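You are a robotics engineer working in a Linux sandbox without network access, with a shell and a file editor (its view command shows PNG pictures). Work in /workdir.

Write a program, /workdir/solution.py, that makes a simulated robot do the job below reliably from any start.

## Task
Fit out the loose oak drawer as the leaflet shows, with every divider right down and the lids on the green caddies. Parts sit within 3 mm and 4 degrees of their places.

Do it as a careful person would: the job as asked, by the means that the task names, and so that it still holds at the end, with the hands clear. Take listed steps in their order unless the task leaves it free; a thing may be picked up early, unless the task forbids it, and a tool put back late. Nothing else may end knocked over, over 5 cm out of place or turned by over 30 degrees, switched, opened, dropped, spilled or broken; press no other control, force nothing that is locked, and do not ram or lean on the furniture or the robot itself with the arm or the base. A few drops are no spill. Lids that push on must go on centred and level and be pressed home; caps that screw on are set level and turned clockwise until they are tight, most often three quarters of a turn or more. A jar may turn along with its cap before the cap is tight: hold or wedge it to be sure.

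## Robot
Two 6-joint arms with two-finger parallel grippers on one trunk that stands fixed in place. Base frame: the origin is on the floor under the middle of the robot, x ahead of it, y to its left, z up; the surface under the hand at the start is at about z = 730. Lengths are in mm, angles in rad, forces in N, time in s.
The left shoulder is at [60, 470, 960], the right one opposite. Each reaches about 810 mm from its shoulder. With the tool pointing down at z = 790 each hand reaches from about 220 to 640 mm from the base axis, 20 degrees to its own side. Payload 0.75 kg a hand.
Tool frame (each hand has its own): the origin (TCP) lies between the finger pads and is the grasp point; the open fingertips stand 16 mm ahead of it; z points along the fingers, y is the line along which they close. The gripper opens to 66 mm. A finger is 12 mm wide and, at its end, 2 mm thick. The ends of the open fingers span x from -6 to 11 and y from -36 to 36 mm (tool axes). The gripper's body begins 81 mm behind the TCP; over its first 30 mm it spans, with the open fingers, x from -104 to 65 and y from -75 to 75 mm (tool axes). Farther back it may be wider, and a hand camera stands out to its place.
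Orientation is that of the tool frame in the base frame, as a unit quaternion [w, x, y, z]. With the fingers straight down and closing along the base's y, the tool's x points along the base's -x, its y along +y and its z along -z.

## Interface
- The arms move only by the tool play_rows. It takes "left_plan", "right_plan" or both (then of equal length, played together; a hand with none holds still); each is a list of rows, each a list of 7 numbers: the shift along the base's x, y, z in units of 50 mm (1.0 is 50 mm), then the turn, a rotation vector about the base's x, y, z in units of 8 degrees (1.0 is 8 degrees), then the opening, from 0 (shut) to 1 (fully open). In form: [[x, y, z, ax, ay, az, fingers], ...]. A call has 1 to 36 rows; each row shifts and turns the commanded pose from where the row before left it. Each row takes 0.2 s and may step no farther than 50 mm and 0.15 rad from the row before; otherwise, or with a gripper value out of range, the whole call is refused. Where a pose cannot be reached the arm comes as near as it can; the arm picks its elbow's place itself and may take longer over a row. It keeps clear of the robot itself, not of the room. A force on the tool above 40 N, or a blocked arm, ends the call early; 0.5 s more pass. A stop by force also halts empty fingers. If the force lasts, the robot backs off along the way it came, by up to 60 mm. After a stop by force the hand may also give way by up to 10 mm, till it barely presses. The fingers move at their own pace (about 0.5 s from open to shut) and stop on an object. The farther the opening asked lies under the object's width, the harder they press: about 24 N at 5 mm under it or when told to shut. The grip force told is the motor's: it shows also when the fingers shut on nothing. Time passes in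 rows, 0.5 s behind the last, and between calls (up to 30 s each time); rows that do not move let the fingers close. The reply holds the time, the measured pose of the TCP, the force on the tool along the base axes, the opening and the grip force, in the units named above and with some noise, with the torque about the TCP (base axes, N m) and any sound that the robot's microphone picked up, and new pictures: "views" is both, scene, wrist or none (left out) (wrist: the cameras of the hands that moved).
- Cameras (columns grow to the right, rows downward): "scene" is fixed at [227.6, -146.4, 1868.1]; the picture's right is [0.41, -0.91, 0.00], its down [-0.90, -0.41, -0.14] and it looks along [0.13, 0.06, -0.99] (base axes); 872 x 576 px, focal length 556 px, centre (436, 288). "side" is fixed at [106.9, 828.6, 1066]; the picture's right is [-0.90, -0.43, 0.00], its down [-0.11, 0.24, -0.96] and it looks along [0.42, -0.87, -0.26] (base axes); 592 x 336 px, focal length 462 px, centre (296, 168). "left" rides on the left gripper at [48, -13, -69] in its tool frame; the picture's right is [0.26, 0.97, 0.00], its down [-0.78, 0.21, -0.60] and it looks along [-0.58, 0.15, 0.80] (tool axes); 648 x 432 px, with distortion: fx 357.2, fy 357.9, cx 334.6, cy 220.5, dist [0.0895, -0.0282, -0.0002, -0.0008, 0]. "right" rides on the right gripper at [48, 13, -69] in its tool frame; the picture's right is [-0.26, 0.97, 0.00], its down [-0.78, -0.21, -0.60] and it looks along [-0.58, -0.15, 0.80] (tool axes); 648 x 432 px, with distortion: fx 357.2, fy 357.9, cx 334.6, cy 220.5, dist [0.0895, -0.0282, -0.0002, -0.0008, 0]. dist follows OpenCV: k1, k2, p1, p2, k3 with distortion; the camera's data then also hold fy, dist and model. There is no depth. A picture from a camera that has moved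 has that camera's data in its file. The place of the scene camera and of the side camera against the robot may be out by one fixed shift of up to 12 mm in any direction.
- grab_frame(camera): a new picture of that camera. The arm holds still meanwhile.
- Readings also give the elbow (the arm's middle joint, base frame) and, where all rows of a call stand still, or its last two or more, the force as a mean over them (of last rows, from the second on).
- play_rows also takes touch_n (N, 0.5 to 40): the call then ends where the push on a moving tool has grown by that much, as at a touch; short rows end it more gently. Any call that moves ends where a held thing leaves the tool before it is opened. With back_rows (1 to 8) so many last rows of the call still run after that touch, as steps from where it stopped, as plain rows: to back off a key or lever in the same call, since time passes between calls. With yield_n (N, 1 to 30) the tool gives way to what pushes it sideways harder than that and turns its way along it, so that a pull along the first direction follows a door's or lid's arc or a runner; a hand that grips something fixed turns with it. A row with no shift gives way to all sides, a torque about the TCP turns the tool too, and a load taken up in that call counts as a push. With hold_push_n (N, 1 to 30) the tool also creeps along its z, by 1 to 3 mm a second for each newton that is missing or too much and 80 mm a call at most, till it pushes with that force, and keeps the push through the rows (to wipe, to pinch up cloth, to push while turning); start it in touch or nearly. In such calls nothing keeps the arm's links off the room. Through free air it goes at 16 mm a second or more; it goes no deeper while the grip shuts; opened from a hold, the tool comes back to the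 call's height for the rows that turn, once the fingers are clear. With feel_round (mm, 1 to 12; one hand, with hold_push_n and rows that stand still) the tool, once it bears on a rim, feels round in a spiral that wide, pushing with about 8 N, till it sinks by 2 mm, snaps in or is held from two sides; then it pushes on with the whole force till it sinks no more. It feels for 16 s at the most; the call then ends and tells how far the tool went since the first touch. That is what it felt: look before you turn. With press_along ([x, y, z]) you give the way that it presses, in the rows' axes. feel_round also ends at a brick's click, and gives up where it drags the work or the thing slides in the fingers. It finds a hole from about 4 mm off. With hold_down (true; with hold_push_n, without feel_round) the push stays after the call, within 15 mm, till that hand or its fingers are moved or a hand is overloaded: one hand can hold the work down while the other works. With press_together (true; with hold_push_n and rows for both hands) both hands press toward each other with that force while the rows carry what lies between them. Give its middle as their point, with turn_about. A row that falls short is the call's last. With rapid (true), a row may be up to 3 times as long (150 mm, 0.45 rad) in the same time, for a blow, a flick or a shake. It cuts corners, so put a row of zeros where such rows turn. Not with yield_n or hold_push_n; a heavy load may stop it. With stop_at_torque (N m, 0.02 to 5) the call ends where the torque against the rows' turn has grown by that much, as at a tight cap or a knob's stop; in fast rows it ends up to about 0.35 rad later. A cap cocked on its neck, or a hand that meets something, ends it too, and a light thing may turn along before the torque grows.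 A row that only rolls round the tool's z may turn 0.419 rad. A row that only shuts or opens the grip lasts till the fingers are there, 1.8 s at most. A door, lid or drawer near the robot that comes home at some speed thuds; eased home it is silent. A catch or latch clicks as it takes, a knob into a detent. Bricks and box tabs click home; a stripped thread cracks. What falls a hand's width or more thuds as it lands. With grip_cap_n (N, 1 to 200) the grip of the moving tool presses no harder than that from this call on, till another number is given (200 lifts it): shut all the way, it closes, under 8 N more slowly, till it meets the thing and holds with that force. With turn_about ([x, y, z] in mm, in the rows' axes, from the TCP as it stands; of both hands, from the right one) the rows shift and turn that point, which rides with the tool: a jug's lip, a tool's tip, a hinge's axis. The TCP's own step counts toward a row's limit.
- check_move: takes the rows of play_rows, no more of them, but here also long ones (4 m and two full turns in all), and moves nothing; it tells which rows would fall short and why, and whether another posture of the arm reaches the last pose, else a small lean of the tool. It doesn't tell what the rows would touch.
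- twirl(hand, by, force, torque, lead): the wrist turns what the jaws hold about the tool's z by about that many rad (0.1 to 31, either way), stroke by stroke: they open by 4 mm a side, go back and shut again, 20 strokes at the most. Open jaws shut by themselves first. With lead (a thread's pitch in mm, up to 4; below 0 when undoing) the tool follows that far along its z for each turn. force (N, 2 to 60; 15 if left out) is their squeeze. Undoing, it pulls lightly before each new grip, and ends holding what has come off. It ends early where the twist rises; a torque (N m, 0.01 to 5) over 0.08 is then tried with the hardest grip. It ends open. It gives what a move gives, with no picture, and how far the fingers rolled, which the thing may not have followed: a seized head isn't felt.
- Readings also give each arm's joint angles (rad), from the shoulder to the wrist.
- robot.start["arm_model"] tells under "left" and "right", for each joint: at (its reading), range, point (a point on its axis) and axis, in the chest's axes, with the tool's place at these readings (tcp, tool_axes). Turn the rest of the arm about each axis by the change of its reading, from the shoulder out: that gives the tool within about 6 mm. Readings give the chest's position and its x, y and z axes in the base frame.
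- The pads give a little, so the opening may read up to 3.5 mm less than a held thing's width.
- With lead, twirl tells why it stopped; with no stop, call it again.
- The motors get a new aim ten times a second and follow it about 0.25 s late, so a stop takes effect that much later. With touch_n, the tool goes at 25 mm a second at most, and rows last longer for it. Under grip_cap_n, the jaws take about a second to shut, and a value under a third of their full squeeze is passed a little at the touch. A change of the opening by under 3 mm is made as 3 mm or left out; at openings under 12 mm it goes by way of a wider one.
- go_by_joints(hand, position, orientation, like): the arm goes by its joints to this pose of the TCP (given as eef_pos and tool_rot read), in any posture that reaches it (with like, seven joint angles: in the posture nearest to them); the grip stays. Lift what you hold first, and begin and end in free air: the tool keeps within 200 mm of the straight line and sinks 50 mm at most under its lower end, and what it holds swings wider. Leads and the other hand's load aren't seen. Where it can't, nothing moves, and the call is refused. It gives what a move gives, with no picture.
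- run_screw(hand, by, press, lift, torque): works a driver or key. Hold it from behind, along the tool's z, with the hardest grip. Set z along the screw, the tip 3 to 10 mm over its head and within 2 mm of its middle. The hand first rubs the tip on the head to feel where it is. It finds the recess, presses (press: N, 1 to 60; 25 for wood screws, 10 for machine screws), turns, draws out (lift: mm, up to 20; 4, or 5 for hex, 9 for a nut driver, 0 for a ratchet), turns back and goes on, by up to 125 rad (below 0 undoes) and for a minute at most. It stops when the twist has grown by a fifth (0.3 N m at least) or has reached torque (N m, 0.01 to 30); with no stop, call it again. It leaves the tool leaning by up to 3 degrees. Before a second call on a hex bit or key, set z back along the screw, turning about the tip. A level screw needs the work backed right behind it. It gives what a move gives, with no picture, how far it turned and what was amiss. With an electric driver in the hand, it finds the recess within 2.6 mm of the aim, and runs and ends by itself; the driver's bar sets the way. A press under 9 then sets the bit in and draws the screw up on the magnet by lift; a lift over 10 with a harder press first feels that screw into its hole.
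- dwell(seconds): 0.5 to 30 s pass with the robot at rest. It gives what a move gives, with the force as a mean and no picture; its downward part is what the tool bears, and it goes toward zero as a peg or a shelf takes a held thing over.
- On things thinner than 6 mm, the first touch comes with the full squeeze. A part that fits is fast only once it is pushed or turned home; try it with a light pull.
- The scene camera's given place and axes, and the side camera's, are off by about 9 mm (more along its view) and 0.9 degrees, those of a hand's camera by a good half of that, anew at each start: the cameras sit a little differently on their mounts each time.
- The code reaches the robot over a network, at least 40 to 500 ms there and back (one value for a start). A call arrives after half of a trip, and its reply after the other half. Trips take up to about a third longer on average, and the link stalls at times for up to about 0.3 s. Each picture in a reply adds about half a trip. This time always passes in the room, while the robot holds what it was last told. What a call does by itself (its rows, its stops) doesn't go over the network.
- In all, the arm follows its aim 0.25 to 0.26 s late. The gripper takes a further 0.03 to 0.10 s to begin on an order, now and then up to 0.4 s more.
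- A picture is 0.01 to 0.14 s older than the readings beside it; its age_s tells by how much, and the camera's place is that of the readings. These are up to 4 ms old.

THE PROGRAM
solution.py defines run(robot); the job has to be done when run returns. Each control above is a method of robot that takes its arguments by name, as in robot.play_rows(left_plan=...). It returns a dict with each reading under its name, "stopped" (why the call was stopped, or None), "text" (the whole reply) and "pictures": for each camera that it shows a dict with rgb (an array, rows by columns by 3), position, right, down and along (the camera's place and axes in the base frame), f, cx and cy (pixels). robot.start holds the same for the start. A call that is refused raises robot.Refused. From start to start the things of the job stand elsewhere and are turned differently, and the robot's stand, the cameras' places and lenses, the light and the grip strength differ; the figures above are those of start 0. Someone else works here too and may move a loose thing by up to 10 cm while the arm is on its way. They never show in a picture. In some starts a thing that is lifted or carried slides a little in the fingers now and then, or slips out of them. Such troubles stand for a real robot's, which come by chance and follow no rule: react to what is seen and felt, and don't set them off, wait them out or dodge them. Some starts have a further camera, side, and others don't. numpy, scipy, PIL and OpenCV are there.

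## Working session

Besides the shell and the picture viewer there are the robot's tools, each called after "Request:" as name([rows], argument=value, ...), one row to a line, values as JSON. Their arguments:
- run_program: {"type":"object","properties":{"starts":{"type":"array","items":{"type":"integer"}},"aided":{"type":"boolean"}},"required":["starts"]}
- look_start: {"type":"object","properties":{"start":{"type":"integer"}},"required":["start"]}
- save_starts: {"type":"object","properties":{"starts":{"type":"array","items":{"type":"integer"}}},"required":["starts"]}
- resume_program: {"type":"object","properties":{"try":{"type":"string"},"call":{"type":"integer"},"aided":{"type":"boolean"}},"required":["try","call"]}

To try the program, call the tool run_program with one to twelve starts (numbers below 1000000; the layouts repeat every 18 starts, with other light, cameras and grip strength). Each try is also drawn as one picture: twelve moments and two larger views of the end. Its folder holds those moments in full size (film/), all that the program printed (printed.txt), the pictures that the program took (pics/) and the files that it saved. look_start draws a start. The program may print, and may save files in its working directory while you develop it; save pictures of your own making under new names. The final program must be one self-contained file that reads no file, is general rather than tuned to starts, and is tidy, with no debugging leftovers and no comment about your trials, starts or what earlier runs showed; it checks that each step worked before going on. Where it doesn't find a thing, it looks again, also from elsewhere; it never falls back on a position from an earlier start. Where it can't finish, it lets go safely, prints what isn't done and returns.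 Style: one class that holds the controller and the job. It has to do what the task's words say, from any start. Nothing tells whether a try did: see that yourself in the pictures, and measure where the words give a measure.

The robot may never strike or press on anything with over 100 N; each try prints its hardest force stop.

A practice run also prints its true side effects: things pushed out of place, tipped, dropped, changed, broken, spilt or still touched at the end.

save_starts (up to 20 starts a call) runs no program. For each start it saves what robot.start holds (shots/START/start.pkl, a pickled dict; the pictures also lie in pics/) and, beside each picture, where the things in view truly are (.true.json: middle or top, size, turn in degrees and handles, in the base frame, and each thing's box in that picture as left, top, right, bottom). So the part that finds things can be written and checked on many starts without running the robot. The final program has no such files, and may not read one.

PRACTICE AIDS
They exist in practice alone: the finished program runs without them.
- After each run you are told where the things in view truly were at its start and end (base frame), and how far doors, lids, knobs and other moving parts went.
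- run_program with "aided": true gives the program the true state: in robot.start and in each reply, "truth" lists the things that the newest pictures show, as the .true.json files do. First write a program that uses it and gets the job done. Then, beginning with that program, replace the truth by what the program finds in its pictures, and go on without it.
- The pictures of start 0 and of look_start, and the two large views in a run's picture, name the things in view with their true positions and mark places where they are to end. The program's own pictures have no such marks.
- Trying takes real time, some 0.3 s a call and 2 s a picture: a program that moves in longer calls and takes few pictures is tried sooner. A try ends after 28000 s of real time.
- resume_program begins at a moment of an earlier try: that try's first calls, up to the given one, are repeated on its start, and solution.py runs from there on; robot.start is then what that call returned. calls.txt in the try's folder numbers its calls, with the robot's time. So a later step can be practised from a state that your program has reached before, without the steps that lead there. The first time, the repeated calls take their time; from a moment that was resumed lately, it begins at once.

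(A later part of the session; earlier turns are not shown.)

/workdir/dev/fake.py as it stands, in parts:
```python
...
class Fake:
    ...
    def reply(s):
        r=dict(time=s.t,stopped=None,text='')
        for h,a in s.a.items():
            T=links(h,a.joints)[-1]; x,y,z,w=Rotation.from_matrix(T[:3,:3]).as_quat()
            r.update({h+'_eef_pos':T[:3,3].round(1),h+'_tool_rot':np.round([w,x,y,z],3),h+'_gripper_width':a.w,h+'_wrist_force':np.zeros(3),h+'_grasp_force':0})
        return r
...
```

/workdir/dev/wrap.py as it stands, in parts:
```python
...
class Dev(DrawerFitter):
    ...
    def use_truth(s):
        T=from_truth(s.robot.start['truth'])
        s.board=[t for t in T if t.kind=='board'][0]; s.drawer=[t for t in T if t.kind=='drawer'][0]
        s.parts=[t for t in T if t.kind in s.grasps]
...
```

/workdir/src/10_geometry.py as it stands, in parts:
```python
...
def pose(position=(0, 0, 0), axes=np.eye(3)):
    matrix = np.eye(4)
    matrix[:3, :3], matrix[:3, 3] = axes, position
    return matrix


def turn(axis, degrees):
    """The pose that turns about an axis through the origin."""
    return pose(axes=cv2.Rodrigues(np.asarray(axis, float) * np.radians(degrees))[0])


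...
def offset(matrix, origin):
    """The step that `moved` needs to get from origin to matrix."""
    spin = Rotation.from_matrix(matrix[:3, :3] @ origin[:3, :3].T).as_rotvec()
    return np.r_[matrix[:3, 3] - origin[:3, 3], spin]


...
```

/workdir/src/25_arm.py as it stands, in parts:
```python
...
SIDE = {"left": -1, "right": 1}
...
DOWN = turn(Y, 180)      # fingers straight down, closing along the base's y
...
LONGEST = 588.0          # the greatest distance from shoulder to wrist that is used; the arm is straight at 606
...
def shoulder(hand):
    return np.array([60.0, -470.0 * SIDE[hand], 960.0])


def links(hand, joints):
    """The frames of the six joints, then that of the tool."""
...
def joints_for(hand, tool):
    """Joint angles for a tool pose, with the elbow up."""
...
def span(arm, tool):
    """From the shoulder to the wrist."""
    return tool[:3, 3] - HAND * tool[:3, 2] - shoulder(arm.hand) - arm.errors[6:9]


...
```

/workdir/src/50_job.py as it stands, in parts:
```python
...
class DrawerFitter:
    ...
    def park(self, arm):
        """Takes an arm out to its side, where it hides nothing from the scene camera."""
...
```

```bash
cd /workdir; cat dev/wrap.py dev/x5.py dev/mk.py dev/lib.py dev/lg.py dev/cl.py dev/v.py dev/replay.py; ls runs; df -h /workdir | tail -1
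```

```text
# ======================= development wrapper (not part of the final program)
import pickle as _pk, time as _tm, traceback as _tb, zlib as _zl, base64 as _b64
np.set_printoptions(linewidth=220, suppress=True, precision=1)
NAMES={'lane divider':'lane divider','one-slot divider':'one-slot divider','long walnut divider':'long divider','short walnut divider':'short divider','painted caddy':'green caddy','walnut caddy':'walnut caddy','caddy lid':'lid','loose oak drawer':'drawer','drawer kit board':'board'}
def from_truth(T):
    out=[]
    for x in T:
        if x['name'] not in NAMES: continue
        k=NAMES[x['name']]; P=pose(x['centre'])@turn(Z,x['yaw'])
        if k=='drawer': P=P@turn(Z,180)@pose([0,-23.5,-50])
        if k=='board': P=P@turn(Z,90)@pose([0,0,-2])
        if k=='lid': P=P@pose([0,0,-7.5])
        if x['tilt']>80: P=P@turn(X,90)
        t=make_thing(SHAPES[k],P); t.tilt=x['tilt']; t.seat=None; out.append(t)
    return out
def draw(view,things,world,scale=1.5,label=''):
    im=view.rgb.copy(); im[~view.free]=im[~view.free]//2+[40,0,40]
    im=cv2.resize(im,None,fx=scale,fy=scale,interpolation=cv2.INTER_CUBIC)
    for t in things:
        s=edge_samples(view,t,world,5)
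        for u in (project(view,place(t.pose,s.points))+.5)*scale-.5: cv2.circle(im,tuple((u*16).round().astype(int)),12,(0,0,255),-1,cv2.LINE_AA,4)
    cv2.putText(im,label,(4,14),0,.5,(255,255,0))
    return im
def six(v): return np.r_[v[:3],np.degrees(v[3:])].round(1)
class Spy:
    def __init__(s,robot): s.robot=robot; s.start=robot.start; s.Refused=robot.Refused; s.calls=[]; s.n=0
    def __getattr__(s,name):
        def f(**kw):
            r=getattr(s.robot,name)(**kw); s.n+=1
            q=dict(r)
            if q.get('pictures'): q['pictures']={c:{**p,'rgb':cv2.imencode('.png',np.asarray(p['rgb']))[1]} for c,p in q['pictures'].items()}
            s.calls.append((name,kw,q)); return r
        return f
class Dev(DrawerFitter):
    shots=0; quiet=False
    def note(s,*a):
        print('[%d t%.0f]'%(s.robot.n,s.reply['time']),*a,file=s.out,flush=True)
    def use_truth(s):
        T=from_truth(s.robot.start['truth'])
        s.board=[t for t in T if t.kind=='board'][0]; s.drawer=[t for t in T if t.kind=='drawer'][0]
        s.parts=[t for t in T if t.kind in s.grasps]
    def look(s,arms,doubts=(),**kw):
        doubts=list(doubts); old=[t.pose for t,_ in doubts]; d0=s.drawer.pose
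        views=super().look(arms,doubts,**kw)
        for v in views:
            s.shots+=1
            s.note(' look#%d'%s.shots,v.arm.hand,'agree %.2f/%d'%(v.agree,v.seen),'cam',six(offset(v.pose,v.expected)),'drawer %.2f/%d'%(s.drawer.agree,s.drawer.seen),six(offset(s.drawer.pose,d0))[[0,1,5]])
            cv2.imwrite('v%03d.jpg'%s.shots,draw(v,[s.board,s.drawer]+[t for t,_ in doubts],s.surroundings(),1.5,str(s.shots))[...,::-1])
        for (t,_),o in zip(doubts,old): s.note('   ',t.kind,'%.2f/%d'%(t.agree,t.seen),'moved',six(offset(t.pose,o)),'sd',six(np.sqrt(np.diag(t.covariance))*10)/10)
        return views
    def true_misfit(s,kind,seat):
        T=from_truth(s.reply.get('truth') or []); dr=[t for t in T if t.kind=='drawer']; c=[t for t in T if t.kind==kind]
        if not dr or not c: return 'no truth'
        t=min(c,key=lambda t:np.linalg.norm(t.pose[:3,3]-(dr[0].pose@seat)[:3,3])); o=six(offset(inverse(dr[0].pose)@t.pose,seat)); n=len(t.shape.symmetries)
        return 'TRUE %s yaw %.1f tilt %.1f'%(o[:3],(o[5]+180/n)%(360/n)-180/n,t.tilt)
    def put_in(s,arm,seat,*a):
        s._seat=seat; p=arm.held; s.note('PUT',p.kind,arm.hand); r=super().put_in(arm,seat,*a)
        s.note('DONE',p.kind,'est',six(offset(p.seat,seat)) if p.seat is not None else None,s.true_misfit(p.kind,seat)); s._seat=None; return r
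    def measure_held(s,arm,*a,**k):
        r=super().measure_held(arm,*a,**k)
        if getattr(s,'_seat',None) is not None: s.note('    est',six(offset(inverse(s.drawer.pose)@arm.held.pose,s._seat)),s.true_misfit(arm.held.kind,s._seat),'grip',six(offset(arm.grip,inverse(arm.grasp.pose))))
        return r
    def sink(s,arm,seat,*a,**k):
        s.note('  sink',np.round(a,1),'from',six(offset(inverse(s.drawer.pose)@arm.held.pose,seat))); r=super().sink(arm,seat,*a,**k)
        s.note('  sunk to',six(offset(inverse(s.drawer.pose)@arm.held.pose,seat)),'cmd err',six(offset(s.tool(arm),tool_at(arm,arm.goal)))); return r
    def plan(s,kind,seat,*a):
        t=_tm.process_time(); p=super().plan(kind,seat,*a)
        s.note('PLAN',kind,seat[:2,3],'cost %.1f'%p.cost,*(('slide %.0f'%p.slide,p.route,p.part.pose[:3,3],'lean %.0f'%np.degrees(np.arccos(-(p.part.pose@p.way.tool)[2,2]))) if p.cost<np.inf else ()),'cpu %.1f'%(_tm.process_time()-t)); return p
    def check_hold(s,arm):
        if abs(s.width(arm)+1.5-arm.grasp.width)>2: s.note('  hold',arm.hand,s.width(arm))
        super().check_hold(arm)
    def checkpoint(s,name):
        st={k:v for k,v in vars(s).items() if k in('arms','scene','board','drawer','parts','drawn','shots')}
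        class P(_pk.Pickler):
            def persistent_id(_,o):
                for k,v in SHAPES.items():
                    if o is v: return k
                if isinstance(o,np.ndarray) and o.size>50000: return ('big',o.shape,o.dtype.str)
        with open('cp_%s_%d.pkl'%(name,s.robot.n),'wb') as f: P(f).dump(st)
    def restore(s,blob):
        import io
        class U(_pk.Unpickler):
            def persistent_load(_,k): return np.ones(k[1],k[2]) if isinstance(k,tuple) else SHAPES[k]
        st=U(io.BytesIO(_zl.decompress(_b64.b64decode(blob)))).load(); s.robot.n=CALL0
        vars(s).update(st); s.sense(s.robot.start)
def run(robot):
    spy=Spy(robot); t0=_tm.time()
    if STATE:
        class Fake:
            pass
        spy.start=dict(robot.start); spy.start['pictures']={h:dict(right=X,down=Y,along=Z,position=0*Z,rgb=np.zeros((4,4,3),np.uint8),f=1,cx=1,cy=1) for h in SIDE}
    d=Dev(spy); d.out=open('out.txt','w')
    if STATE: d.restore(STATE)
    try: main(d)
    except Exception:
        print(_tb.format_exc()[-120:]); d.note(_tb.format_exc())
    finally:
        d.note('end, real %.0f s, cpu %.0f s'%(_tm.time()-t0,_tm.process_time())); _pk.dump((dict(robot.start),spy.calls),open('calls.pkl','wb'))
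def main(d):
    if not STATE:
        d.use_truth(); d.take_bearings()
    k=0
    for step in STEPS:
        for kind,seat in step:
            k+=1
            if any(p.seat is not None and p.kind==kind and np.linalg.norm(p.seat[:3,3]-seat[:3,3])<25 for p in d.parts): continue
            d.checkpoint('s%d'%k); d.fill(kind,seat)
    if d.drawn>25: d.slide_drawer(-d.drawn)
    for a in d.arms.values(): d.park(a)
# usage: mk.py experiment [checkpoint.pkl]
import sys,glob,zlib,base64,re
s=''.join(open(f).read() for f in sorted(glob.glob('/workdir/src/*.py')))
s=s.split('\n\ndef run(robot)')[0]
s+=open('/workdir/dev/wrap.py').read()
if len(sys.argv)>2:
    s+='STATE=%r\nCALL0=%s\n'%(base64.b64encode(zlib.compress(open(sys.argv[2],'rb').read())).decode(),re.findall(r'_(\d+)\.pkl',sys.argv[2])[0])
else: s+='STATE=None\n'
s+=open('/workdir/dev/%s.py'%sys.argv[1]).read()
open('/workdir/solution.py','w').write(s); compile(s,'solution.py','exec')
import glob,pickle,json,sys
for f in sorted(glob.glob('/workdir/src/*.py')): exec(compile(open(f).read(),f,'exec'))
np.set_printoptions(linewidth=200,suppress=True,precision=2)
def pics(run,tag=None):
    out=[]
    for e in pickle.load(open(f'runs/{run}/log.pkl','rb')):
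        if (tag is None or e['tag']==tag) and e['rep'].get('pictures'):
            for c,p in e['rep']['pictures'].items(): out.append((c,p,e))
    return out
def save(im,n='pics/a.png'): cv2.imwrite(n,im[...,::-1])
def tile(ims,cols):
    h=max(i.shape[0] for i in ims);w=max(i.shape[1] for i in ims)
    W=np.zeros((h*((len(ims)+cols-1)//cols),w*cols,3),np.uint8)
    for k,i in enumerate(ims): W[k//cols*h:k//cols*h+i.shape[0],k%cols*w:k%cols*w+i.shape[1]]=i
    return W
def draw(view,things,world,scale=1.5,label=''):
    im=view.rgb.copy(); im[~view.free]=im[~view.free]//2+[40,0,40]
    im=cv2.resize(im,None,fx=scale,fy=scale,interpolation=cv2.INTER_CUBIC)
    for t in things:
        s=edge_samples(view,t,world,4)
        for u in (project(view,place(t.pose,s.points))+.5)*scale-.5: cv2.circle(im,tuple((u*16).round().astype(int)),12,(0,0,255),-1,cv2.LINE_AA,4)
    cv2.putText(im,label,(4,14),0,.5,(255,255,0))
    return im
NAMES={'lane divider':'lane divider','one-slot divider':'one-slot divider','long walnut divider':'long divider','short walnut divider':'short divider','painted caddy':'green caddy','walnut caddy':'walnut caddy','caddy lid':'lid','loose oak drawer':'drawer','drawer kit board':'board'}
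def from_truth(T):
    out=[]
    for x in T:
        if x['name'] not in NAMES: continue
        k=NAMES[x['name']]; P=pose(x['centre'])@turn(Z,x['yaw'])
        if k=='drawer': P=P@turn(Z,180)@pose([0,-23.5,-50])
        if k=='board': P=P@turn(Z,90)@pose([0,0,-2])
        if k=='lid': P=P@pose([0,0,-7.5])
        t=make_thing(SHAPES[k],P); t.tilt=x['tilt']; out.append(t)
    return out
def truth(s): return from_truth(json.load(open(f'shots/{s}/pics/000_scene.true.json'))['things'])
def toolread(rep,h):
    w,x,y,z=rep[h+'_tool_rot']; return pose(rep[h+'_eef_pos'],Rotation.from_quat([x,y,z,w]).as_matrix())
def plot(series,w=600,h=300,title=''):
    im=np.full((h,w,3),255,np.uint8); allx=np.concatenate([s[0] for s in series]); ally=np.concatenate([s[1] for s in series])
    x0,x1,y0,y1=allx.min(),allx.max()+1e-9,ally.min(),ally.max()+1e-9
    cols=[(200,0,0),(0,130,0),(0,0,220),(200,130,0),(150,0,150),(0,150,150),(0,0,0)]
    for k,(x,y) in enumerate(series):
        p=np.c_[40+(np.array(x)-x0)/(x1-x0)*(w-50),h-20-(np.array(y)-y0)/(y1-y0)*(h-40)].astype(np.int32)
        cv2.polylines(im,[p],False,cols[k%7],1,cv2.LINE_AA)
        for u in p: cv2.circle(im,tuple(u),2,cols[k%7],-1)
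    if y0<0<y1: y=int(h-20+y0/(y1-y0)*(h-40)); cv2.line(im,(40,y),(w,y),(180,180,180))
    for t,u in (('%.1f'%y1,(0,25)),('%.1f'%y0,(0,h-20)),('%.1f'%x0,(40,h-4)),('%.1f'%x1,(w-50,h-4)),(title,(100,14))): cv2.putText(im,t,u,0,.42,(0,0,0))
    return im
def six(v): return np.r_[v[:3],np.degrees(v[3:])].round(1)
def load_case(c):
    W=[]
    for w in c['world']: t=make_thing(SHAPES[w['kind']],w['pose'].copy()); t.seat=w['seat']; W.append(t)
    V=[]
    for v in c['views']:
        r=Record(**v); r.rgb=cv2.imdecode(v['png'],1); r.free=cv2.imdecode(v['free'],0)>0; r.image=cv2.GaussianBlur(r.rgb.astype(np.float32),(0,0),.6); r.gradients={}; V.append(r)
    return W,V,[make_thing(TABLE,W[0].pose),make_thing(BACKDROP,W[0].pose)]+W
# lg.py RUN a b [filter-out regex]: log lines between calls a and b
import sys,re,glob
r=glob.glob('/workdir/runs/%s*'%sys.argv[1])[0]; a,b=int(sys.argv[2]),int(sys.argv[3]); x=sys.argv[4] if len(sys.argv)>4 else 'look#|moved|sunk|sink'
for l in open(r+'/out.txt'):
    m=re.match(r'\[(\d+) ',l)
    if m and a<=int(m[1])<=b and not re.search(x,l): print(re.sub(r'\s+',' ',l).replace('[ ','[')[:150])
# cl.py RUN a b [name]: raw calls
import pickle,numpy as np,sys,glob,re
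st,c=pickle.load(open(glob.glob('/workdir/runs/%s*'%sys.argv[1])[0]+'/calls.pkl','rb')); name=sys.argv[4] if len(sys.argv)>4 else 'loose oak drawer'
o=int(re.match(r'\[(\d+)',open(glob.glob('/workdir/runs/%s*'%sys.argv[1])[0]+'/out.txt').readlines()[-1])[1])-len(c)
for i in range(int(sys.argv[2]),int(sys.argv[3])+1):
    n,k,q=c[i-1-o]; h='left' if 'left_plan' in k else 'right'
    print(i,h[0],len(k[h+'_plan']),'t%.0f'%q['time'],q[h+'_eef_pos'],'w',q[h+'_gripper_width'],'F',np.round(q[h+'_wrist_force']).astype(int),(q['stopped'] or '')[:60],*[ (x['centre'],x['yaw'],x['tilt']) for x in q.get('truth') or [] if x['name']==name and q.get('pictures')], np.round(np.sum(k[h+'_plan'],0)[:3]*50).astype(int))
# v.py RUN n n n -> pics/a.png
import sys,cv2,numpy as np,glob
r=glob.glob('/workdir/runs/%s*'%sys.argv[1])[0] if sys.argv[1]!='fake' else '/workdir/fake'
ims=[cv2.imread('%s/v%03d.jpg'%(r,int(n))) for n in sys.argv[2:]]
sc=1 if len(ims)==1 else .8 if len(ims)<=4 else .55; cols=1 if len(ims)==1 else 2 if len(ims)<=4 else 3
ims=[cv2.resize(i,(int(972*sc),int(648*sc)),interpolation=cv2.INTER_AREA) for i in ims]
while len(ims)%cols: ims.append(ims[0]*0)
cv2.imwrite('/workdir/pics/a.png',np.vstack([np.hstack(ims[i:i+cols]) for i in range(0,len(ims),cols)]))
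# replay.py RUN : re-runs the run's program on its recorded replies, and dumps each look as a test case (cases/RUN.pkl)
import sys,os,pickle,copy
R='/workdir/runs/'+sys.argv[1]
exec(compile(open(R+'/solution.py').read(),'solution.py','exec'))
start,calls=pickle.load(open(R+'/calls.pkl','rb'))
class Rep:
    class Refused(Exception): pass
    def __init__(s): s.start=start; s.k=0
    def __getattr__(s,name):
        def f(**kw):
            n,k,r=calls[s.k]; s.k+=1; assert n==name and set(k)==set(kw),(s.k,n,name)
            r=dict(r)
            if r.get('pictures'): r['pictures']={c:{**p,'rgb':cv2.imdecode(p['rgb'],1)} for c,p in r['pictures'].items()}
            return r
        return f
cases=[]; _hv=Dev.hand_views; _lk=Dev.look
def pack(t): return dict(kind=t.kind,pose=t.pose.copy(),seat=getattr(t,'seat',None))
def hv(s,arms):
    vs=_hv(s,arms); W=[s.board,s.drawer]+s.parts
    cases.append(dict(call=s.robot.n,truth=s.reply.get('truth'),world=[pack(t) for t in W],doubts=[([i for i,w in enumerate(W) if w is t][0],d) for t,d in s._d],
        held={h:(s.tool(a),[i for i,w in enumerate(W) if w is a.held][0]) for h,a in s.arms.items() if a.held},
        views=[dict({k:x for k,x in vars(v).items() if k not in('arm','rgb','image','free')},hand=v.arm.hand,png=cv2.imencode('.png',v.rgb)[1],free=cv2.imencode('.png',v.free.astype(np.uint8))[1]) for v in vs]))
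    return vs
def lk(s,arms,doubts=(),**kw): s._d=list(doubts); return _lk(s,arms,doubts,**kw)
Dev.hand_views=hv; Dev.look=lk
os.makedirs('/workdir/cases',exist_ok=True); os.chdir('/workdir/fake'); run(Rep())
pickle.dump(cases,open('/workdir/cases/%s.pkl'%sys.argv[1],'wb')); print(len(cases))
002_start0
003_start14
003_start2
004_start2
005_start14
006_start14
006_start2
007_start0
008_start0
009_start2
010_start2
011_start2
012_start2
013_start2
014_start2
015_start0
015_start17
016_start17
017_start17
018_start0
019_start0
019_start12
019_start2
019_start5
/dev/vda        252G  2.9G   79G   4% /
```

View /workdir/start0/pics/000_scene.png

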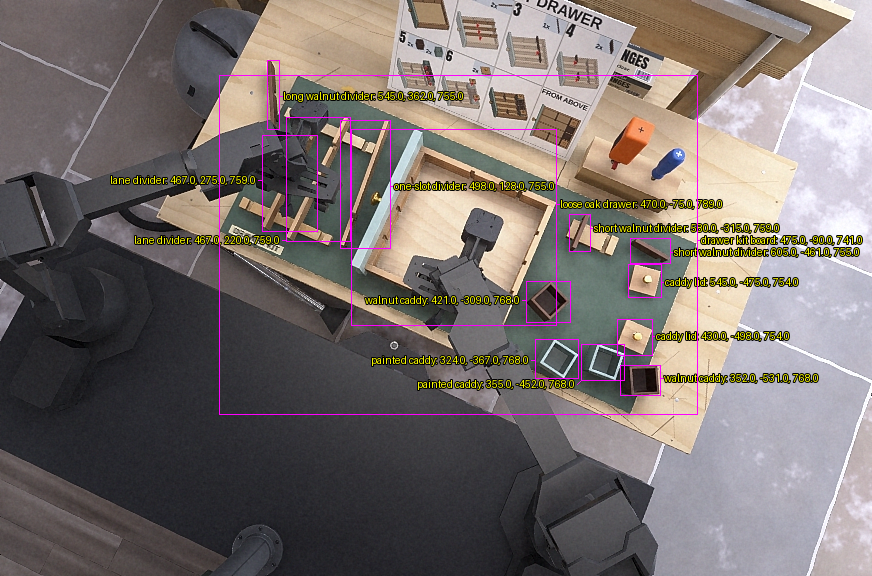

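```bash
cd /workdir; python3 dev/lg.py 019_start0 300 330 zzz; python3 dev/cl.py 019_start0 310 320 'painted caddy'; echo; python3 dev/lg.py 019_start5 115 130 zzz;  python3 dev/cl.py 019_start5 118 128 'lane divider'; ls runs/019_start0 | head -30; ls runs/019_start0/film
```

```text
[300 t735] sunk to [0.3 -0.6 37.2 0.2 -0.2 -0.2] cmd err [0.2 -0.6 2.1 0.2 -0.2 -0.2] 
[301 t736] look#128 left agree 0.89/248 cam [-0.2 0.1 0.2 -0. -0. -0. ] drawer 0.90/258 [0. -0.3 -0. ] 
[301 t736] look#129 right agree 0.85/114 cam [0.2 -0.1 0.1 -0. 0. 0. ] drawer 0.90/258 [0. -0.3 -0. ] 
[301 t736] short divider 0.74/70 moved [-0. 0.1 -0.4 -0.2 -0.3 0.5] sd [0.5 0.6 0.9 0.4 1. 0.3] 
[301 t736] est [0.2 -0.3 36.7 -0. -0.5 0.3] TRUE [0.3 -1.7 36. ] yaw 0.0 tilt 1.0 grip [0.1 0.5 -2.9 1.1 -0.1 -0.3] 
[301 t736] sink [35. 21. 2.] from [0.2 -0.3 36.7 -0. -0.5 0.3] 
[302 t743] sunk to [-0.4 -0.6 23.1 0.1 -0.1 -0.5] cmd err [-0.5 -0.5 2.1 0.1 -0.1 -0.5] 
[303 t744] look#130 left agree 0.87/230 cam [-0.1 0.1 0.1 -0.1 -0. 0. ] drawer 0.87/235 [0. -0.1 0. ] 
[303 t744] look#131 right agree 0.86/106 cam [0.2 -0. 0.5 -0. -0. 0. ] drawer 0.87/235 [0. -0.1 0. ] 
[303 t744] short divider 0.73/60 moved [0.5 -0.2 -0.6 0.1 -0.5 -0.2] sd [0.6 0.6 1.1 0.4 1.1 0.4] 
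[303 t744] est [0. -0.7 22.6 0.2 -0.6 -0.7] TRUE [0.3 -1.7 21. ] yaw -1.0 tilt 1.0 grip [-0.5 0.3 -2.9 0.9 -0.6 -0.1] 
[303 t744] sink [21. 7. 2.] from [0. -0.7 22.6 0.2 -0.6 -0.7] 
[304 t750] sunk to [-0.2 -0.1 10.2 0.4 -0.2 -0.3] cmd err [-0.2 -0.2 3.2 0.4 -0.2 -0.3] 
[305 t752] look#132 left agree 0.85/223 cam [0. 0.1 -0. -0.1 -0. 0. ] drawer 0.87/230 [0.1 -0.1 0. ] 
[305 t752] look#133 right agree 0.84/100 cam [-0. -0.1 0.5 -0. -0. 0. ] drawer 0.87/230 [0.1 -0.1 0. ] 
[305 t752] short divider 0.62/46 moved [0.4 -0.2 -0.8 -0. 0.2 -0.1] sd [0.9 0.6 1.1 0.4 2. 0.5] 
[305 t752] est [0.2 -0.2 9.4 0.4 0. -0.4] TRUE [-0.8 -0.8 8. ] yaw 0.0 tilt 1.0 grip [-0.6 0.2 -2.7 1. -0.4 -0. ] 
[305 t752] sink [7. -9. 0.] from [0.2 -0.2 9.4 0.4 0. -0.4] 
[306 t754] sunk to [0.4 0.1 0.9 0.4 -0.1 -0.4] cmd err [0.3 0.1 9.8 0.4 -0.1 -0.4] 
[307 t755] look#134 left agree 0.87/221 cam [-0.1 -0.1 0. -0. 0. -0. ] drawer 0.89/226 [0.1 0.2 0. ] 
[307 t755] look#135 right agree 0.94/79 cam [-0.2 -0.1 0.5 -0. -0.1 0. ] drawer 0.89/226 [0.1 0.2 0. ] 
[307 t755] short divider 0.71/22 moved [-0.3 0.6 -0.1 0.1 1.2 0.1] sd [1.5 0.7 2.5 0.8 2.5 0.6] 
[307 t755] est [-0. 0.6 0.8 0.4 1.1 -0.2] TRUE [0.2 -0.7 0. ] yaw 0.0 tilt 0.0 grip [-0.3 0.6 -2.4 1. 0.7 -0.1] 
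[311 t763] look#136 left agree 0.87/265 cam [-0.1 0.1 0. 0. 0. -0. ] drawer 0.88/283 [-0.2 0.2 -0. ] 
[311 t763] look#137 right agree 0.80/177 cam [0. 0. -0.5 -0.1 -0. 0. ] drawer 0.88/283 [-0.2 0.2 -0. ] 
[311 t763] short divider 0.70/123 moved [-0.7 -0.7 -0.7 0.3 0.1 -0.3] sd [0.7 0.6 0.7 0.4 1.2 0.3] 
[311 t763] DONE short divider est [-0.5 -0.3 0.1 0.7 1.2 -0.5] TRUE [0.2 -0.7 0. ] yaw 0.0 tilt 0.0 
[311 t763] PLAN green caddy [97.5 -106.5] cost 0.8 slide 0 (('right', 111),) [355. -452. 768.] lean 12 cpu 0.3 
[313 t770] look#138 right agree 0.98/174 cam [-0.3 0.6 -0.2 0.1 0. -0. ] drawer 0.00/0 [0. 0. 0.] 
[313 t770] green caddy 0.98/152 moved [0.3 0.1 -0.1 -0. -0.1 0.3] sd [0.4 0.5 0.6 0.6 0.6 0.3] 
[320 t780] Traceback (most recent call last): 
[320 t780] end, real 1044 s, cpu 85 s 
310 r 5 t762 [367.8, -73.6, 822.0] w 16.3 F [-1  0 -5]  [ 5  5 69]
311 l 1 t763 [378.2, 115.9, 1005.6] w 65.7 F [ 2 -2  0]  ([355.0, -452.0, 768.0], -87.0, 0) ([324.0, -367.0, 768.0], -99.0, 0) [0 0 0]
312 r 15 t769 [357.7, -468.0, 871.8] w 66.1 F [ 9  0 -1]  [ -14 -402   32]
313 r 1 t770 [357.5, -468.0, 871.8] w 66.1 F [ 8  0 -2]  ([355.0, -452.0, 768.0], -87.0, 0) ([324.0, -367.0, 768.0], -99.0, 0) [0 0 0]
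314 r 5 t772 [354.4, -463.7, 837.5] w 66.1 F [ 2 -2  5]  [ -6   7 -44]
315 r 1 t773 [355.9, -460.6, 826.2] w 66.1 F [ 2 -1  5]  [  1   3 -12]
316 r 2 t774 [356.3, -457.7, 812.1] w 66.1 F [ 2 -1  4]  [  0   3 -14]
317 r 1 t775 [353.3, -455.2, 803.9] w 66.1 F [-2  0  2]  [ 0  2 -8]
318 r 1 t776 [355.8, -454.8, 800.1] w 66.1 F [-3  0  3]  [ 2  0 -3]
319 r 2 t778 [356.5, -454.3, 799.9] w 52.8 F [-2 -1  6]  [0 0 0]
320 r 7 t780 [361.3, -455.2, 830.3] w 0.0 F [3 0 0] stopped in row 6 (right hand): the held thing left the tool; [10 -2 54]

[115 t294] look#46 left agree 0.90/318 cam [-0.1 0. -0.1 0. 0. 0. ] drawer 0.89/278 [-0.1 -0. 0. ] 
[115 t294] look#47 right agree 0.86/156 cam [0.1 0.3 0.3 0. -0. 0. ] drawer 0.89/278 [-0.1 -0. 0. ] 
[115 t294] lane divider 0.96/112 moved [0.1 -0.8 -0.6 -0.1 -0.4 -0.1] sd [0.5 0.7 0.5 0.3 1. 0.2] 
[115 t294] DONE lane divider est [0.4 0.6 -0.2 0.4 -0.6 0.1] TRUE [-0.2 0.7 0. ] yaw 0.0 tilt 0.0 
[115 t294] PLAN lane divider [-65. 0.] cost 3.1 slide 0 (('left', 32), ('right', 85)) [517. 275. 759.] lean 45 cpu 0.8 
[117 t302] look#48 left agree 0.77/344 cam [-0. -0.2 -0.8 -0. -0.1 0. ] drawer 0.00/0 [0. 0. 0.] 
[117 t302] lane divider 0.92/46 moved [0.6 0.2 -0. -0. -0. 0.1] sd [0.6 0.6 0.7 0.7 0.6 0.3] 
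[128 t320] hold left 0.0 
[128 t320] Traceback (most recent call last): 
[128 t320] end, real 373 s, cpu 32 s 
118 l 5 t304 [342.7, 275.7, 820.2] w 29.7 F [ 0 -2  4]  [  0   7 -30]
119 l 6 t305 [341.6, 275.9, 817.5] w 29.7 F [ 0 -2  3]  [  2  -2 -38]
120 l 7 t306 [341.5, 276.0, 817.3] w 29.7 F [ 0 -2  3]  [-18   4 -38]
121 l 8 t307 [336.8, 287.9, 818.3] w 29.7 F [ 0  2 -4]  [-23   4 -28]
122 l 18 t309 [336.2, 288.4, 818.5] w 29.7 F [ 1  1 -5]  [-67  16 -51]
123 l 21 t311 [339.6, 287.8, 821.3] w 29.7 F [ 3 -5 -5]  [-73  24 -28]
124 l 22 t312 [341.2, 290.2, 822.5] w 29.7 F [ 4 -4 -3]  [-95  35  -1]
125 l 12 t314 [340.4, 293.8, 818.9] w 29.7 F [ 3 -5 -6]  [-80  36  19]
126 l 10 t315 [340.7, 295.8, 818.3] w 29.7 F [ 4 -5 -6]  [-67  28  22]
127 l 2 t317 [339.8, 296.2, 817.7] w 0.0 F [ 3 -2 -5]  [0 0 0]
128 l 14 t320 [438.1, 258.3, 790.1] w 0.0 F [-4  4  4]  [100 -37 -32]
calls.pkl
calls.txt
cp_s1_20.pkl
cp_s2_64.pkl
cp_s3_165.pkl
cp_s4_202.pkl
cp_s5_247.pkl
cp_s6_281.pkl
cp_s7_311.pkl
film
film.png
out.txt
pics
printed.txt
solution.py
v001.jpg
v002.jpg
v003.jpg
v004.jpg
v005.jpg
v006.jpg
v007.jpg
v008.jpg
v009.jpg
v010.jpg
v011.jpg
v012.jpg
v013.jpg
v014.jpg
v015.jpg
00_0s.png
01_28s.png
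02_70s.png
03_94s.png
04_139s.png
05_175s.png
06_249s.png
07_312s.png
08_440s.png
09_545s.png
10_712s.png
11_781s.png
```

```bash
cd /workdir; cat > /tmp/a.py <<'E'
import pickle,numpy as np
st,c=pickle.load(open('runs/019_start5/calls.pkl','rb'))
for i in (116,118,119,122,126):
    q=c[i-1][2]; print(i,q['left_joint angles'],q['left_elbow'],q['text'][:400].replace('\n',' | '))
st,c=pickle.load(open('runs/019_start0/calls.pkl','rb'))
print(c[319][2]['text'][:600]); print(c[318][2]['text'][:300])
st,c=pickle.load(open('runs/019_start2/calls.pkl','rb'))
print(c[-1][2]['text'][:1200])
E
python3 /tmp/a.py; python3 dev/lg.py 019_start12 320 340 zzz; python3 dev/cl.py 019_start12 326 336; cat runs/019_start0/printed.txt | tail -30 | cut -c1-400
```

```text
116 [0.955, 0.232, 0.0, 2.47, -1.566, 0.637, -0.557] [132.9, 366.0, 1237.9] time: 301.3 | left_eef_pos: [343.2, 275.4, 821.3] | left_tool_rot: [0.003, 0.925, 0.098, 0.368] | left_wrist_force: [0.0, -1.8, 2.9] | left_wrist_torque: [0.09, -0.13, 0.14] | left_gripper_width: 65.7 | left_grasp_force: 0.0 | left_joint angles: [0.955, 0.232, 0.0, 2.47, -1.566, 0.637, -0.557] | left_elbow: [132.9, 366.0, 1237.9] | left hand out of reach, approached as far as the arm can: row 19 (row 19: the arm wo
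118 [0.956, 0.234, 0.0, 2.475, -1.581, 0.637, -0.55] [133.9, 366.0, 1237.8] time: 303.9 | left_eef_pos: [342.7, 275.7, 820.2] | left_tool_rot: [0.004, 0.925, 0.093, 0.368] | left_wrist_force: [0.4, -1.7, 3.8] | left_wrist_torque: [0.11, -0.16, 0.12] | left_gripper_width: 29.7 | left_grasp_force: 0.0 | left_joint angles: [0.956, 0.234, 0.0, 2.475, -1.581, 0.637, -0.55] | left_elbow: [133.9, 366.0, 1237.8] | left hand out of reach, approached as far as the arm can: row 1 (row 1: the arm woul
119 [0.951, 0.237, 0.0, 2.475, -1.576, 0.621, -0.555] [135.0, 366.0, 1237.9] time: 305.1 | left_eef_pos: [341.6, 275.9, 817.5] | left_tool_rot: [0.004, 0.928, 0.094, 0.362] | left_wrist_force: [-0.2, -1.5, 3.3] | left_wrist_torque: [0.14, -0.16, 0.13] | left_gripper_width: 29.7 | left_grasp_force: 0.1 | left_joint angles: [0.951, 0.237, 0.0, 2.475, -1.576, 0.621, -0.555] | left_elbow: [135.0, 366.0, 1237.9] | left hand out of reach, approached as far as the arm can: row 2 (row 2: the arm wo
122 [0.967, 0.236, 0.0, 2.475, -1.461, 0.679, -0.644] [132.9, 364.8, 1237.9] time: 308.7 | left_eef_pos: [336.2, 288.4, 818.5] | left_tool_rot: [-0.033, 0.926, 0.104, 0.362] | left_wrist_force: [1.0, 1.2, -5.3] | left_wrist_torque: [-0.14, 0.21, -0.16] | left_gripper_width: 29.7 | left_grasp_force: 0.0 | left_joint angles: [0.967, 0.236, 0.0, 2.475, -1.461, 0.679, -0.644] | left_elbow: [132.9, 364.8, 1237.9] | left hand out of reach, approached as far as the arm can: row 2 (row 2: the arm w
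126 [0.962, 0.253, 0.0, 2.48, -1.503, 0.716, -0.641] [136.0, 361.0, 1236.1] time: 315.4 | left_eef_pos: [340.7, 295.8, 818.3] | left_tool_rot: [-0.052, 0.921, 0.088, 0.376] | left_wrist_force: [3.6, -4.6, -5.8] | left_wrist_torque: [0.11, -0.15, 0.05] | left_gripper_width: 29.7 | left_grasp_force: 0.1 | left_joint angles: [0.962, 0.253, 0.0, 2.48, -1.503, 0.716, -0.641] | left_elbow: [136.0, 361.0, 1236.1] | left hand out of reach, approached as far as the arm can: row 3 (row 3: the arm wo
time: 780.4
left_eef_pos: [378.8, 115.5, 1007.1]
left_tool_rot: [0.098, 0.778, 0.614, -0.088]
left_wrist_force: [3.1, -4.1, 3.0]
left_wrist_torque: [0.15, 0.13, 0.01]
left_gripper_width: 65.7
left_grasp_force: 0.0
left_joint angles: [0.754, 0.291, 0.0, 1.381, 0.209, 1.306, -1.091]
left_elbow: [164.0, 372.0, 1229.9]
right_eef_pos: [361.3, -455.2, 830.3]
right_tool_rot: [-0.074, 0.692, 0.714, 0.076]
right_wrist_force: [3.2, -0.4, 0.4]
right_wrist_torque: [0.02, 0.2, 0.07]
right_gripper_width: 0.0
right_grasp_force: 18.9
right_joint angles: [-0.091, 0.143, 0.0, 2.265, 0.307, 0.777, 1.222]
right_e
time: 778.0
left_eef_pos: [378.3, 115.9, 1006.9]
left_tool_rot: [0.096, 0.778, 0.614, -0.089]
left_wrist_force: [1.7, -0.8, 0.0]
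left_mean force: [1.34, -1.16, -0.21]
left_wrist_torque: [0.02, 0.0, 0.03]
left_gripper_width: 65.7
left_grasp_force: 0.0
left_joint angles: [0.754, 0.291, 0.0, 1.381, 0.2
time: 271.5
left_eef_pos: [350.5, 44.7, 856.3]
left_tool_rot: [0.012, 0.67, 0.741, -0.032]
left_wrist_force: [-0.9, 0.7, -0.9]
left_wrist_torque: [0.1, 0.1, -0.03]
left_gripper_width: 7.2
left_grasp_force: 33.3
left_joint angles: [0.949, 0.646, 0.0, 1.295, 0.061, 1.168, -0.545]
left_elbow: [192.9, 284.9, 1163.8]
right_eef_pos: [357.7, -36.4, 962.6]
right_tool_rot: [0.061, -0.506, 0.856, 0.085]
right_wrist_force: [-4.9, -6.0, -1.9]
right_wrist_torque: [-0.2, 0.15, 0.05]
right_gripper_width: 66.1
right_grasp_force: 0.1
right_joint angles: [0.927, 0.485, 0.0, 1.216, 0.115, 1.262, -0.166]
right_elbow: [176.0, -316.0, 1197.1]
right joints allow a turn about the tool's z of: [0.349, -0.524]
chest position: [0.1, -0.0, 960.1]
chest axes: [[1.0, 0.0, 0.0], [0.0, 1.0, 0.0], [0.0, 0.0, 1.0]]
stops so far: 1
stopped in row 8 (right hand): the arm was blocked (hand on the other arm); the commanded pose is now the measured one
[320 t728] look#144 left agree 0.84/215 cam [-0.2 0. 0. -0. -0. -0.1] drawer 0.89/197 [0.1 0.2 -0.1] 
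[320 t728] look#145 right agree 0.95/101 cam [-0. -0.2 -0.4 -0. -0. -0. ] drawer 0.89/197 [0.1 0.2 -0.1] 
[320 t728] short divider 0.90/45 moved [-0.3 0.1 -0.8 -0. -0.1 0.2] sd [1.5 0.7 1.2 0.8 2. 0.4] 
[320 t728] est [-0.6 -0.9 -2. 0.1 -0. 0.4] TRUE [1.3 0.4 0. ] yaw 0.0 tilt 0.0 grip [-3.1 0.1 1.9 -0.3 0.4 -0.9] 
[324 t734] look#146 left agree 0.85/244 cam [0.1 0. -0.2 -0. -0. 0. ] drawer 0.91/228 [0. 0. -0.] 
[324 t734] look#147 right agree 0.94/143 cam [-0.3 -0.1 -0.1 -0. -0. 0. ] drawer 0.91/228 [0. 0. -0.] 
[324 t734] short divider 0.79/98 moved [0.4 -0.3 0.3 0. 0. -0.2] sd [0.7 0.6 0.7 1. 1.2 0.2] 
[324 t734] DONE short divider est [-0.1 -0.8 -1.6 0.2 -0.1 0.4] TRUE [1.3 0.4 0. ] yaw 0.0 tilt 0.0 
[324 t734] PLAN short divider [-92.5 30. ] cost 2.2 slide -108 (('right', 36),) [505. -296. 755.] lean 0 cpu 1.2 
[326 t741] look#148 right agree 0.90/168 cam [-0. -0.1 0.2 0. -0. -0. ] drawer 0.90/168 [0.5 0.6 0.1] 
[336 t754] Traceback (most recent call last): 
[336 t754] end, real 1037 s, cpu 99 s 
326 r 1 t741 [195.9, -51.8, 861.8] w 65.8 F [ 5  9 -2]  ([329.0, -29.0, 789.0], 177.0, 0) [0 0 0]
327 r 3 t743 [195.5, -51.6, 846.4] w 33.6 F [-2 -7  2]  [  1   1 -40]
328 r 3 t744 [195.6, -51.2, 846.1] w 33.6 F [-1 -6  2]  [  1   1 -24]
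329 r 3 t745 [196.7, -50.4, 843.5] w 33.6 F [-1 -4  4]  [  2  -1 -18]
330 r 3 t746 [196.8, -50.3, 843.3] w 33.6 F [ 0 -4  4]  [ -4  -6 -20]
331 r 7 t748 [196.7, -50.7, 843.5] w 33.6 F [-1 -2  2]  [ -1  -4 -25]
332 r 7 t749 [197.1, -50.2, 843.1] w 33.6 F [2 4 2]  [ -2  -6 -33]
333 r 7 t750 [197.0, -50.8, 843.2] w 33.6 F [2 4 2]  [ -3  -9 -33]
334 r 5 t751 [197.0, -50.9, 843.2] w 33.6 F [2 5 2]  [ -3 -10 -30]
335 r 5 t753 [197.2, -51.3, 842.9] w 33.6 F [4 6 4]  [ -4 -11 -27]
336 r 2 t754 [197.6, -51.7, 842.6] w 0.0 F [1 2 0]  [0 0 0]
rm was stopped: stopped in row 6 (right hand): the held thing left the tool; the commanded pose is now the measured one
```

View /workdir/runs/019_start0/film.png

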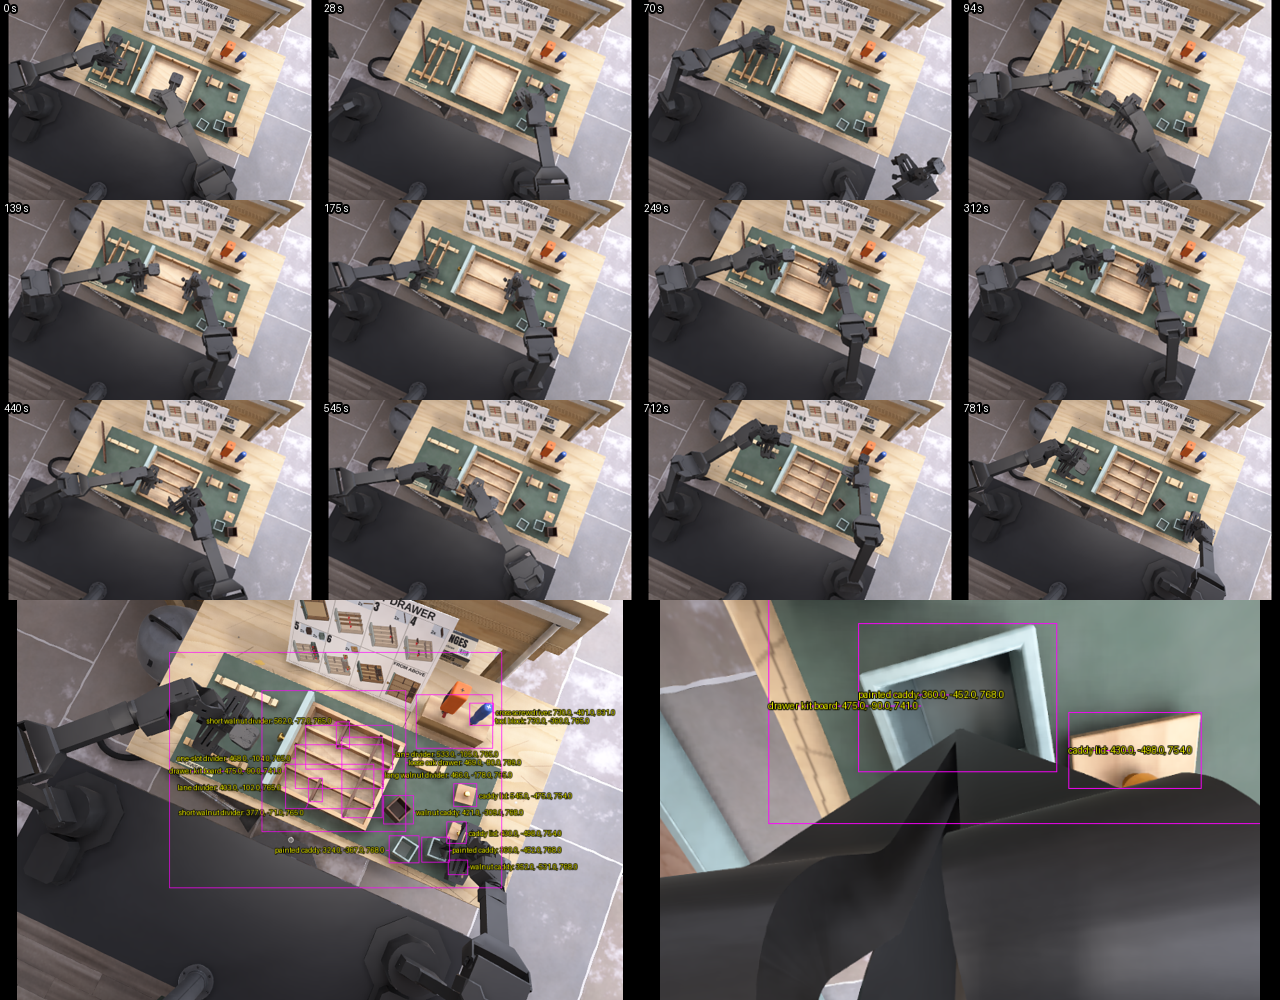

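```bash
cd /workdir; cat > /tmp/a.py <<'E'
import pickle,numpy as np,glob,re,collections
for r in sorted(glob.glob('runs/01[4-9]*/calls.pkl')):
    st,c=pickle.load(open(r,'rb')); seen=set()
    for i,(n,k,q) in enumerate(c):
        for l in q['text'].split('\n'):
            if ':' in l and re.match(r'(time|left_|right_|chest|stops so|left joints|right joints)',l): continue
            key=re.sub(r'[\d.]+','',l)[:90]
            if key in seen: continue
            seen.add(key); h='left' if 'left' in l else 'right'
            print(r[5:16],i+1,l[:260],q[h+'_eef_pos'],q[h+'_joint angles'] if 'reach' in l else '')
E
python3 /tmp/a.py | cut -c1-420 | head -50
```

```text
015_start17 332 left hand out of reach, approached as far as the arm can: row 17 (row 17: the arm would meet the robot's body; short by 7.0 mm and 0.0 rad) [213.8, 3.6, 796.0] [1.243, 0.688, 0.0, 1.44, 0.026, 1.016, -0.332]
016_start17 74 stopped in row 10 (left hand): the held thing left the tool; the commanded pose is now the measured one [491.1, 265.5, 821.6] 
017_start17 158 stopped in row 8 (left hand): the held thing left the tool; the commanded pose is now the measured one [489.8, 267.7, 804.0] 
019_start0/ 320 stopped in row 6 (right hand): the held thing left the tool; the commanded pose is now the measured one [378.8, 115.5, 1007.1] 
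019_start12 327 right hand out of reach, approached as far as the arm can: row 3 (row 3: the arm would meet the robot's body; short by 9.0 mm and 0.017 rad) [195.5, -51.6, 846.4] [1.213, 0.456, 0.0, 1.67, 0.113, 1.023, -0.276]
019_start2/ 99 stopped in row 8 (right hand): the arm was blocked (hand on the other arm); the commanded pose is now the measured one [357.7, -36.4, 962.6] 
019_start5/ 116 left hand out of reach, approached as far as the arm can: row 19 (row 19: the arm would meet the robot's body; short by 4.0 mm and 0.035 rad) [343.2, 275.4, 821.3] [0.955, 0.232, 0.0, 2.47, -1.566, 0.637, -0.557]
```

```bash
cd /workdir
cat > dev/x7.py <<'E'
def main(d):
    d.use_truth()
    for a in d.arms.values(): d.park(a)
    rnd=np.random.default_rng(int(d.reply['left_eef_pos'][0]*10)); res=[]
    for i in range(500):
        a=d.arms[('left','right')[i%2]]; s=-SIDE[a.hand]
        while True:
            az=rnd.uniform(0,2*np.pi); lean=rnd.choice([0,rnd.uniform(0,50)])
            T=pose([rnd.uniform(130,400),s*rnd.uniform(-120,620),1010])@turn([np.cos(az),np.sin(az),0],lean)@turn(Z,s*rnd.uniform(-150,100))@DOWN
            if np.linalg.norm(span(a,T))<LONGEST and abs(joints_for(a.hand,T)[5])<2.8 and abs(joints_for(a.hand,T)[3])<2.8: break
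        cur=links(a.hand,a.aim)[-1]; mid=pose([380,s*350,1010])@DOWN
        u=np.repeat([50,np.radians(8)],3)
        rows=[offset(mid,cur)/u,offset(T,mid)/u]+[np.array([0,0,-.3,0,0,0])]*18
        try:
            r=d.robot.robot.check_move(**{a.hand+'_plan':[[*map(float,r),1.0] for r in rows]})
            res.append((a.hand,T,r['text']))
        except Exception as e: res.append((a.hand,T,'REF '+str(e)))
    _pk.dump(res,open('chk.pkl','wb')); print(res[0][2][-300:])
E
python3 dev/mk.py x7
```

```text
(no output)
```

Request:
run_program(starts=[0,1], aided=true)

```text
start 0: the program ran to its end; ended at 154 s after 502 calls; force stops 0; side effects: none; picture: runs/020_start0/film.png
truly, at the start (base frame, mm): lane divider middle [467.0, 275.0, 759.0], turned 0.0 degrees; one-slot divider middle [498.0, 128.0, 755.0], turned -174.0 degrees; lane divider middle [467.0, 220.0, 759.0], turned 0.0 degrees; long walnut divider middle [545.0, 362.0, 755.0], turned -150.0 degrees; short walnut divider middle [580.0, -315.0, 759.0], turned 0.0 degrees; short walnut divider middle [605.0, -461.0, 755.0], turned -97.0 degrees; painted caddy middle [355.0, -452.0, 768.0], turned -87.0 degrees; walnut caddy middle [352.0, -531.0, 768.0], turned 116.0 degrees; walnut caddy middle [421.0, -309.0, 768.0], turned 156.0 degrees; painted caddy middle [324.0, -367.0, 768.0], turned -99.0 degrees; caddy lid middle [430.0, -498.0, 754.0], turned -90.0 degrees; caddy lid middle [545.0, -475.0, 754.0], turned -82.0 degrees; loose oak drawer middle [470.0, -75.0, 789.0], turned 180.0 degrees; drawer kit board middle [475.0, -90.0, 741.0], turned -90.0 degrees
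truly, at the end (base frame, mm): lane divider middle [467.0, 275.0, 759.0], turned 0.0 degrees; one-slot divider middle [498.0, 128.0, 755.0], turned -174.0 degrees; lane divider middle [467.0, 220.0, 759.0], turned 0.0 degrees; long walnut divider middle [545.0, 362.0, 755.0], turned -150.0 degrees; short walnut divider middle [580.0, -315.0, 759.0], turned 0.0 degrees; short walnut divider middle [605.0, -461.0, 755.0], turned -97.0 degrees; painted caddy middle [355.0, -452.0, 768.0], turned -87.0 degrees; walnut caddy middle [352.0, -531.0, 768.0], turned 116.0 degrees; walnut caddy middle [421.0, -309.0, 768.0], turned 156.0 degrees; painted caddy middle [324.0, -367.0, 768.0], turned -99.0 degrees; caddy lid middle [430.0, -498.0, 754.0], turned -90.0 degrees; caddy lid middle [545.0, -475.0, 754.0], turned -82.0 degrees
every row is in reach

start 1: the program ran to its end; ended at 42 s after 502 calls; force stops 0; side effects: none; picture: runs/020_start1/film.png
truly, at the start (base frame, mm): lane divider middle [517.0, 375.0, 759.0], turned 0.0 degrees; one-slot divider middle [517.0, 265.0, 759.0], turned 0.0 degrees; lane divider middle [517.0, 320.0, 759.0], turned 0.0 degrees; long walnut divider middle [517.0, 430.0, 759.0], turned 0.0 degrees; short walnut divider middle [697.0, -201.0, 755.0], turned 130.0 degrees; short walnut divider middle [573.0, -289.0, 755.0], turned 50.0 degrees; painted caddy middle [399.0, -407.0, 768.0], turned -150.0 degrees; walnut caddy middle [394.0, -240.0, 768.0], turned 65.0 degrees; walnut caddy middle [532.0, -206.0, 768.0], turned -160.0 degrees; painted caddy middle [472.0, -288.0, 768.0], turned -93.0 degrees; caddy lid middle [498.0, -439.0, 754.0], turned 52.0 degrees; caddy lid middle [595.0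, -375.0, 754.0], turned -82.0 degrees; loose oak drawer middle [520.0, 26.0, 789.0], turned -180.0 degrees; drawer kit board middle [525.0, 10.0, 741.0], turned -90.0 degrees; electric cross screwdriver middle [779.0, -217.0, 889.0], turned -90.0 degrees; way bar (green end pushed in: it drives in; red: o middle [774.0, -217.0, 838.0], slid to 5.0 (shut -5.0, open 5.0)
truly, at the end (base frame, mm): lane divider middle [517.0, 375.0, 759.0], turned 0.0 degrees; one-slot divider middle [517.0, 265.0, 759.0], turned 0.0 degrees; lane divider middle [517.0, 320.0, 759.0], turned 0.0 degrees; long walnut divider middle [517.0, 430.0, 759.0], turned 0.0 degrees; short walnut divider middle [697.0, -201.0, 755.0], turned 130.0 degrees; short walnut divider middle [573.0, -289.0, 755.0], turned 50.0 degrees; painted caddy middle [399.0, -407.0, 768.0], turned -150.0 degrees; walnut caddy middle [394.0, -240.0, 768.0], turned 65.0 degrees; walnut caddy middle [532.0, -206.0, 768.0], turned -160.0 degrees; painted caddy middle [472.0, -288.0, 768.0], turned -93.0 degrees; caddy lid middle [498.0, -439.0, 754.0], turned 52.0 degrees; caddy lid middle [595.0, -375.0, 754.0], turned -82.0 degrees
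truly, parts that move: way bar (green end pushed in: it drives in; red: o slides from -5 (shut) to 5 (open) mm: 5 at the start, 5 to 5 on the way, 5 at the end
left hand would fall short: row 16, 17, 18, 19, 20 (row 16: the arm would meet the robot's body; short by 6.0 mm and 0.0 rad; no clear posture reaches the last pose from here; it does with the tool turned by [0.017, 0.262, 0.0] rad about the base axes)
```

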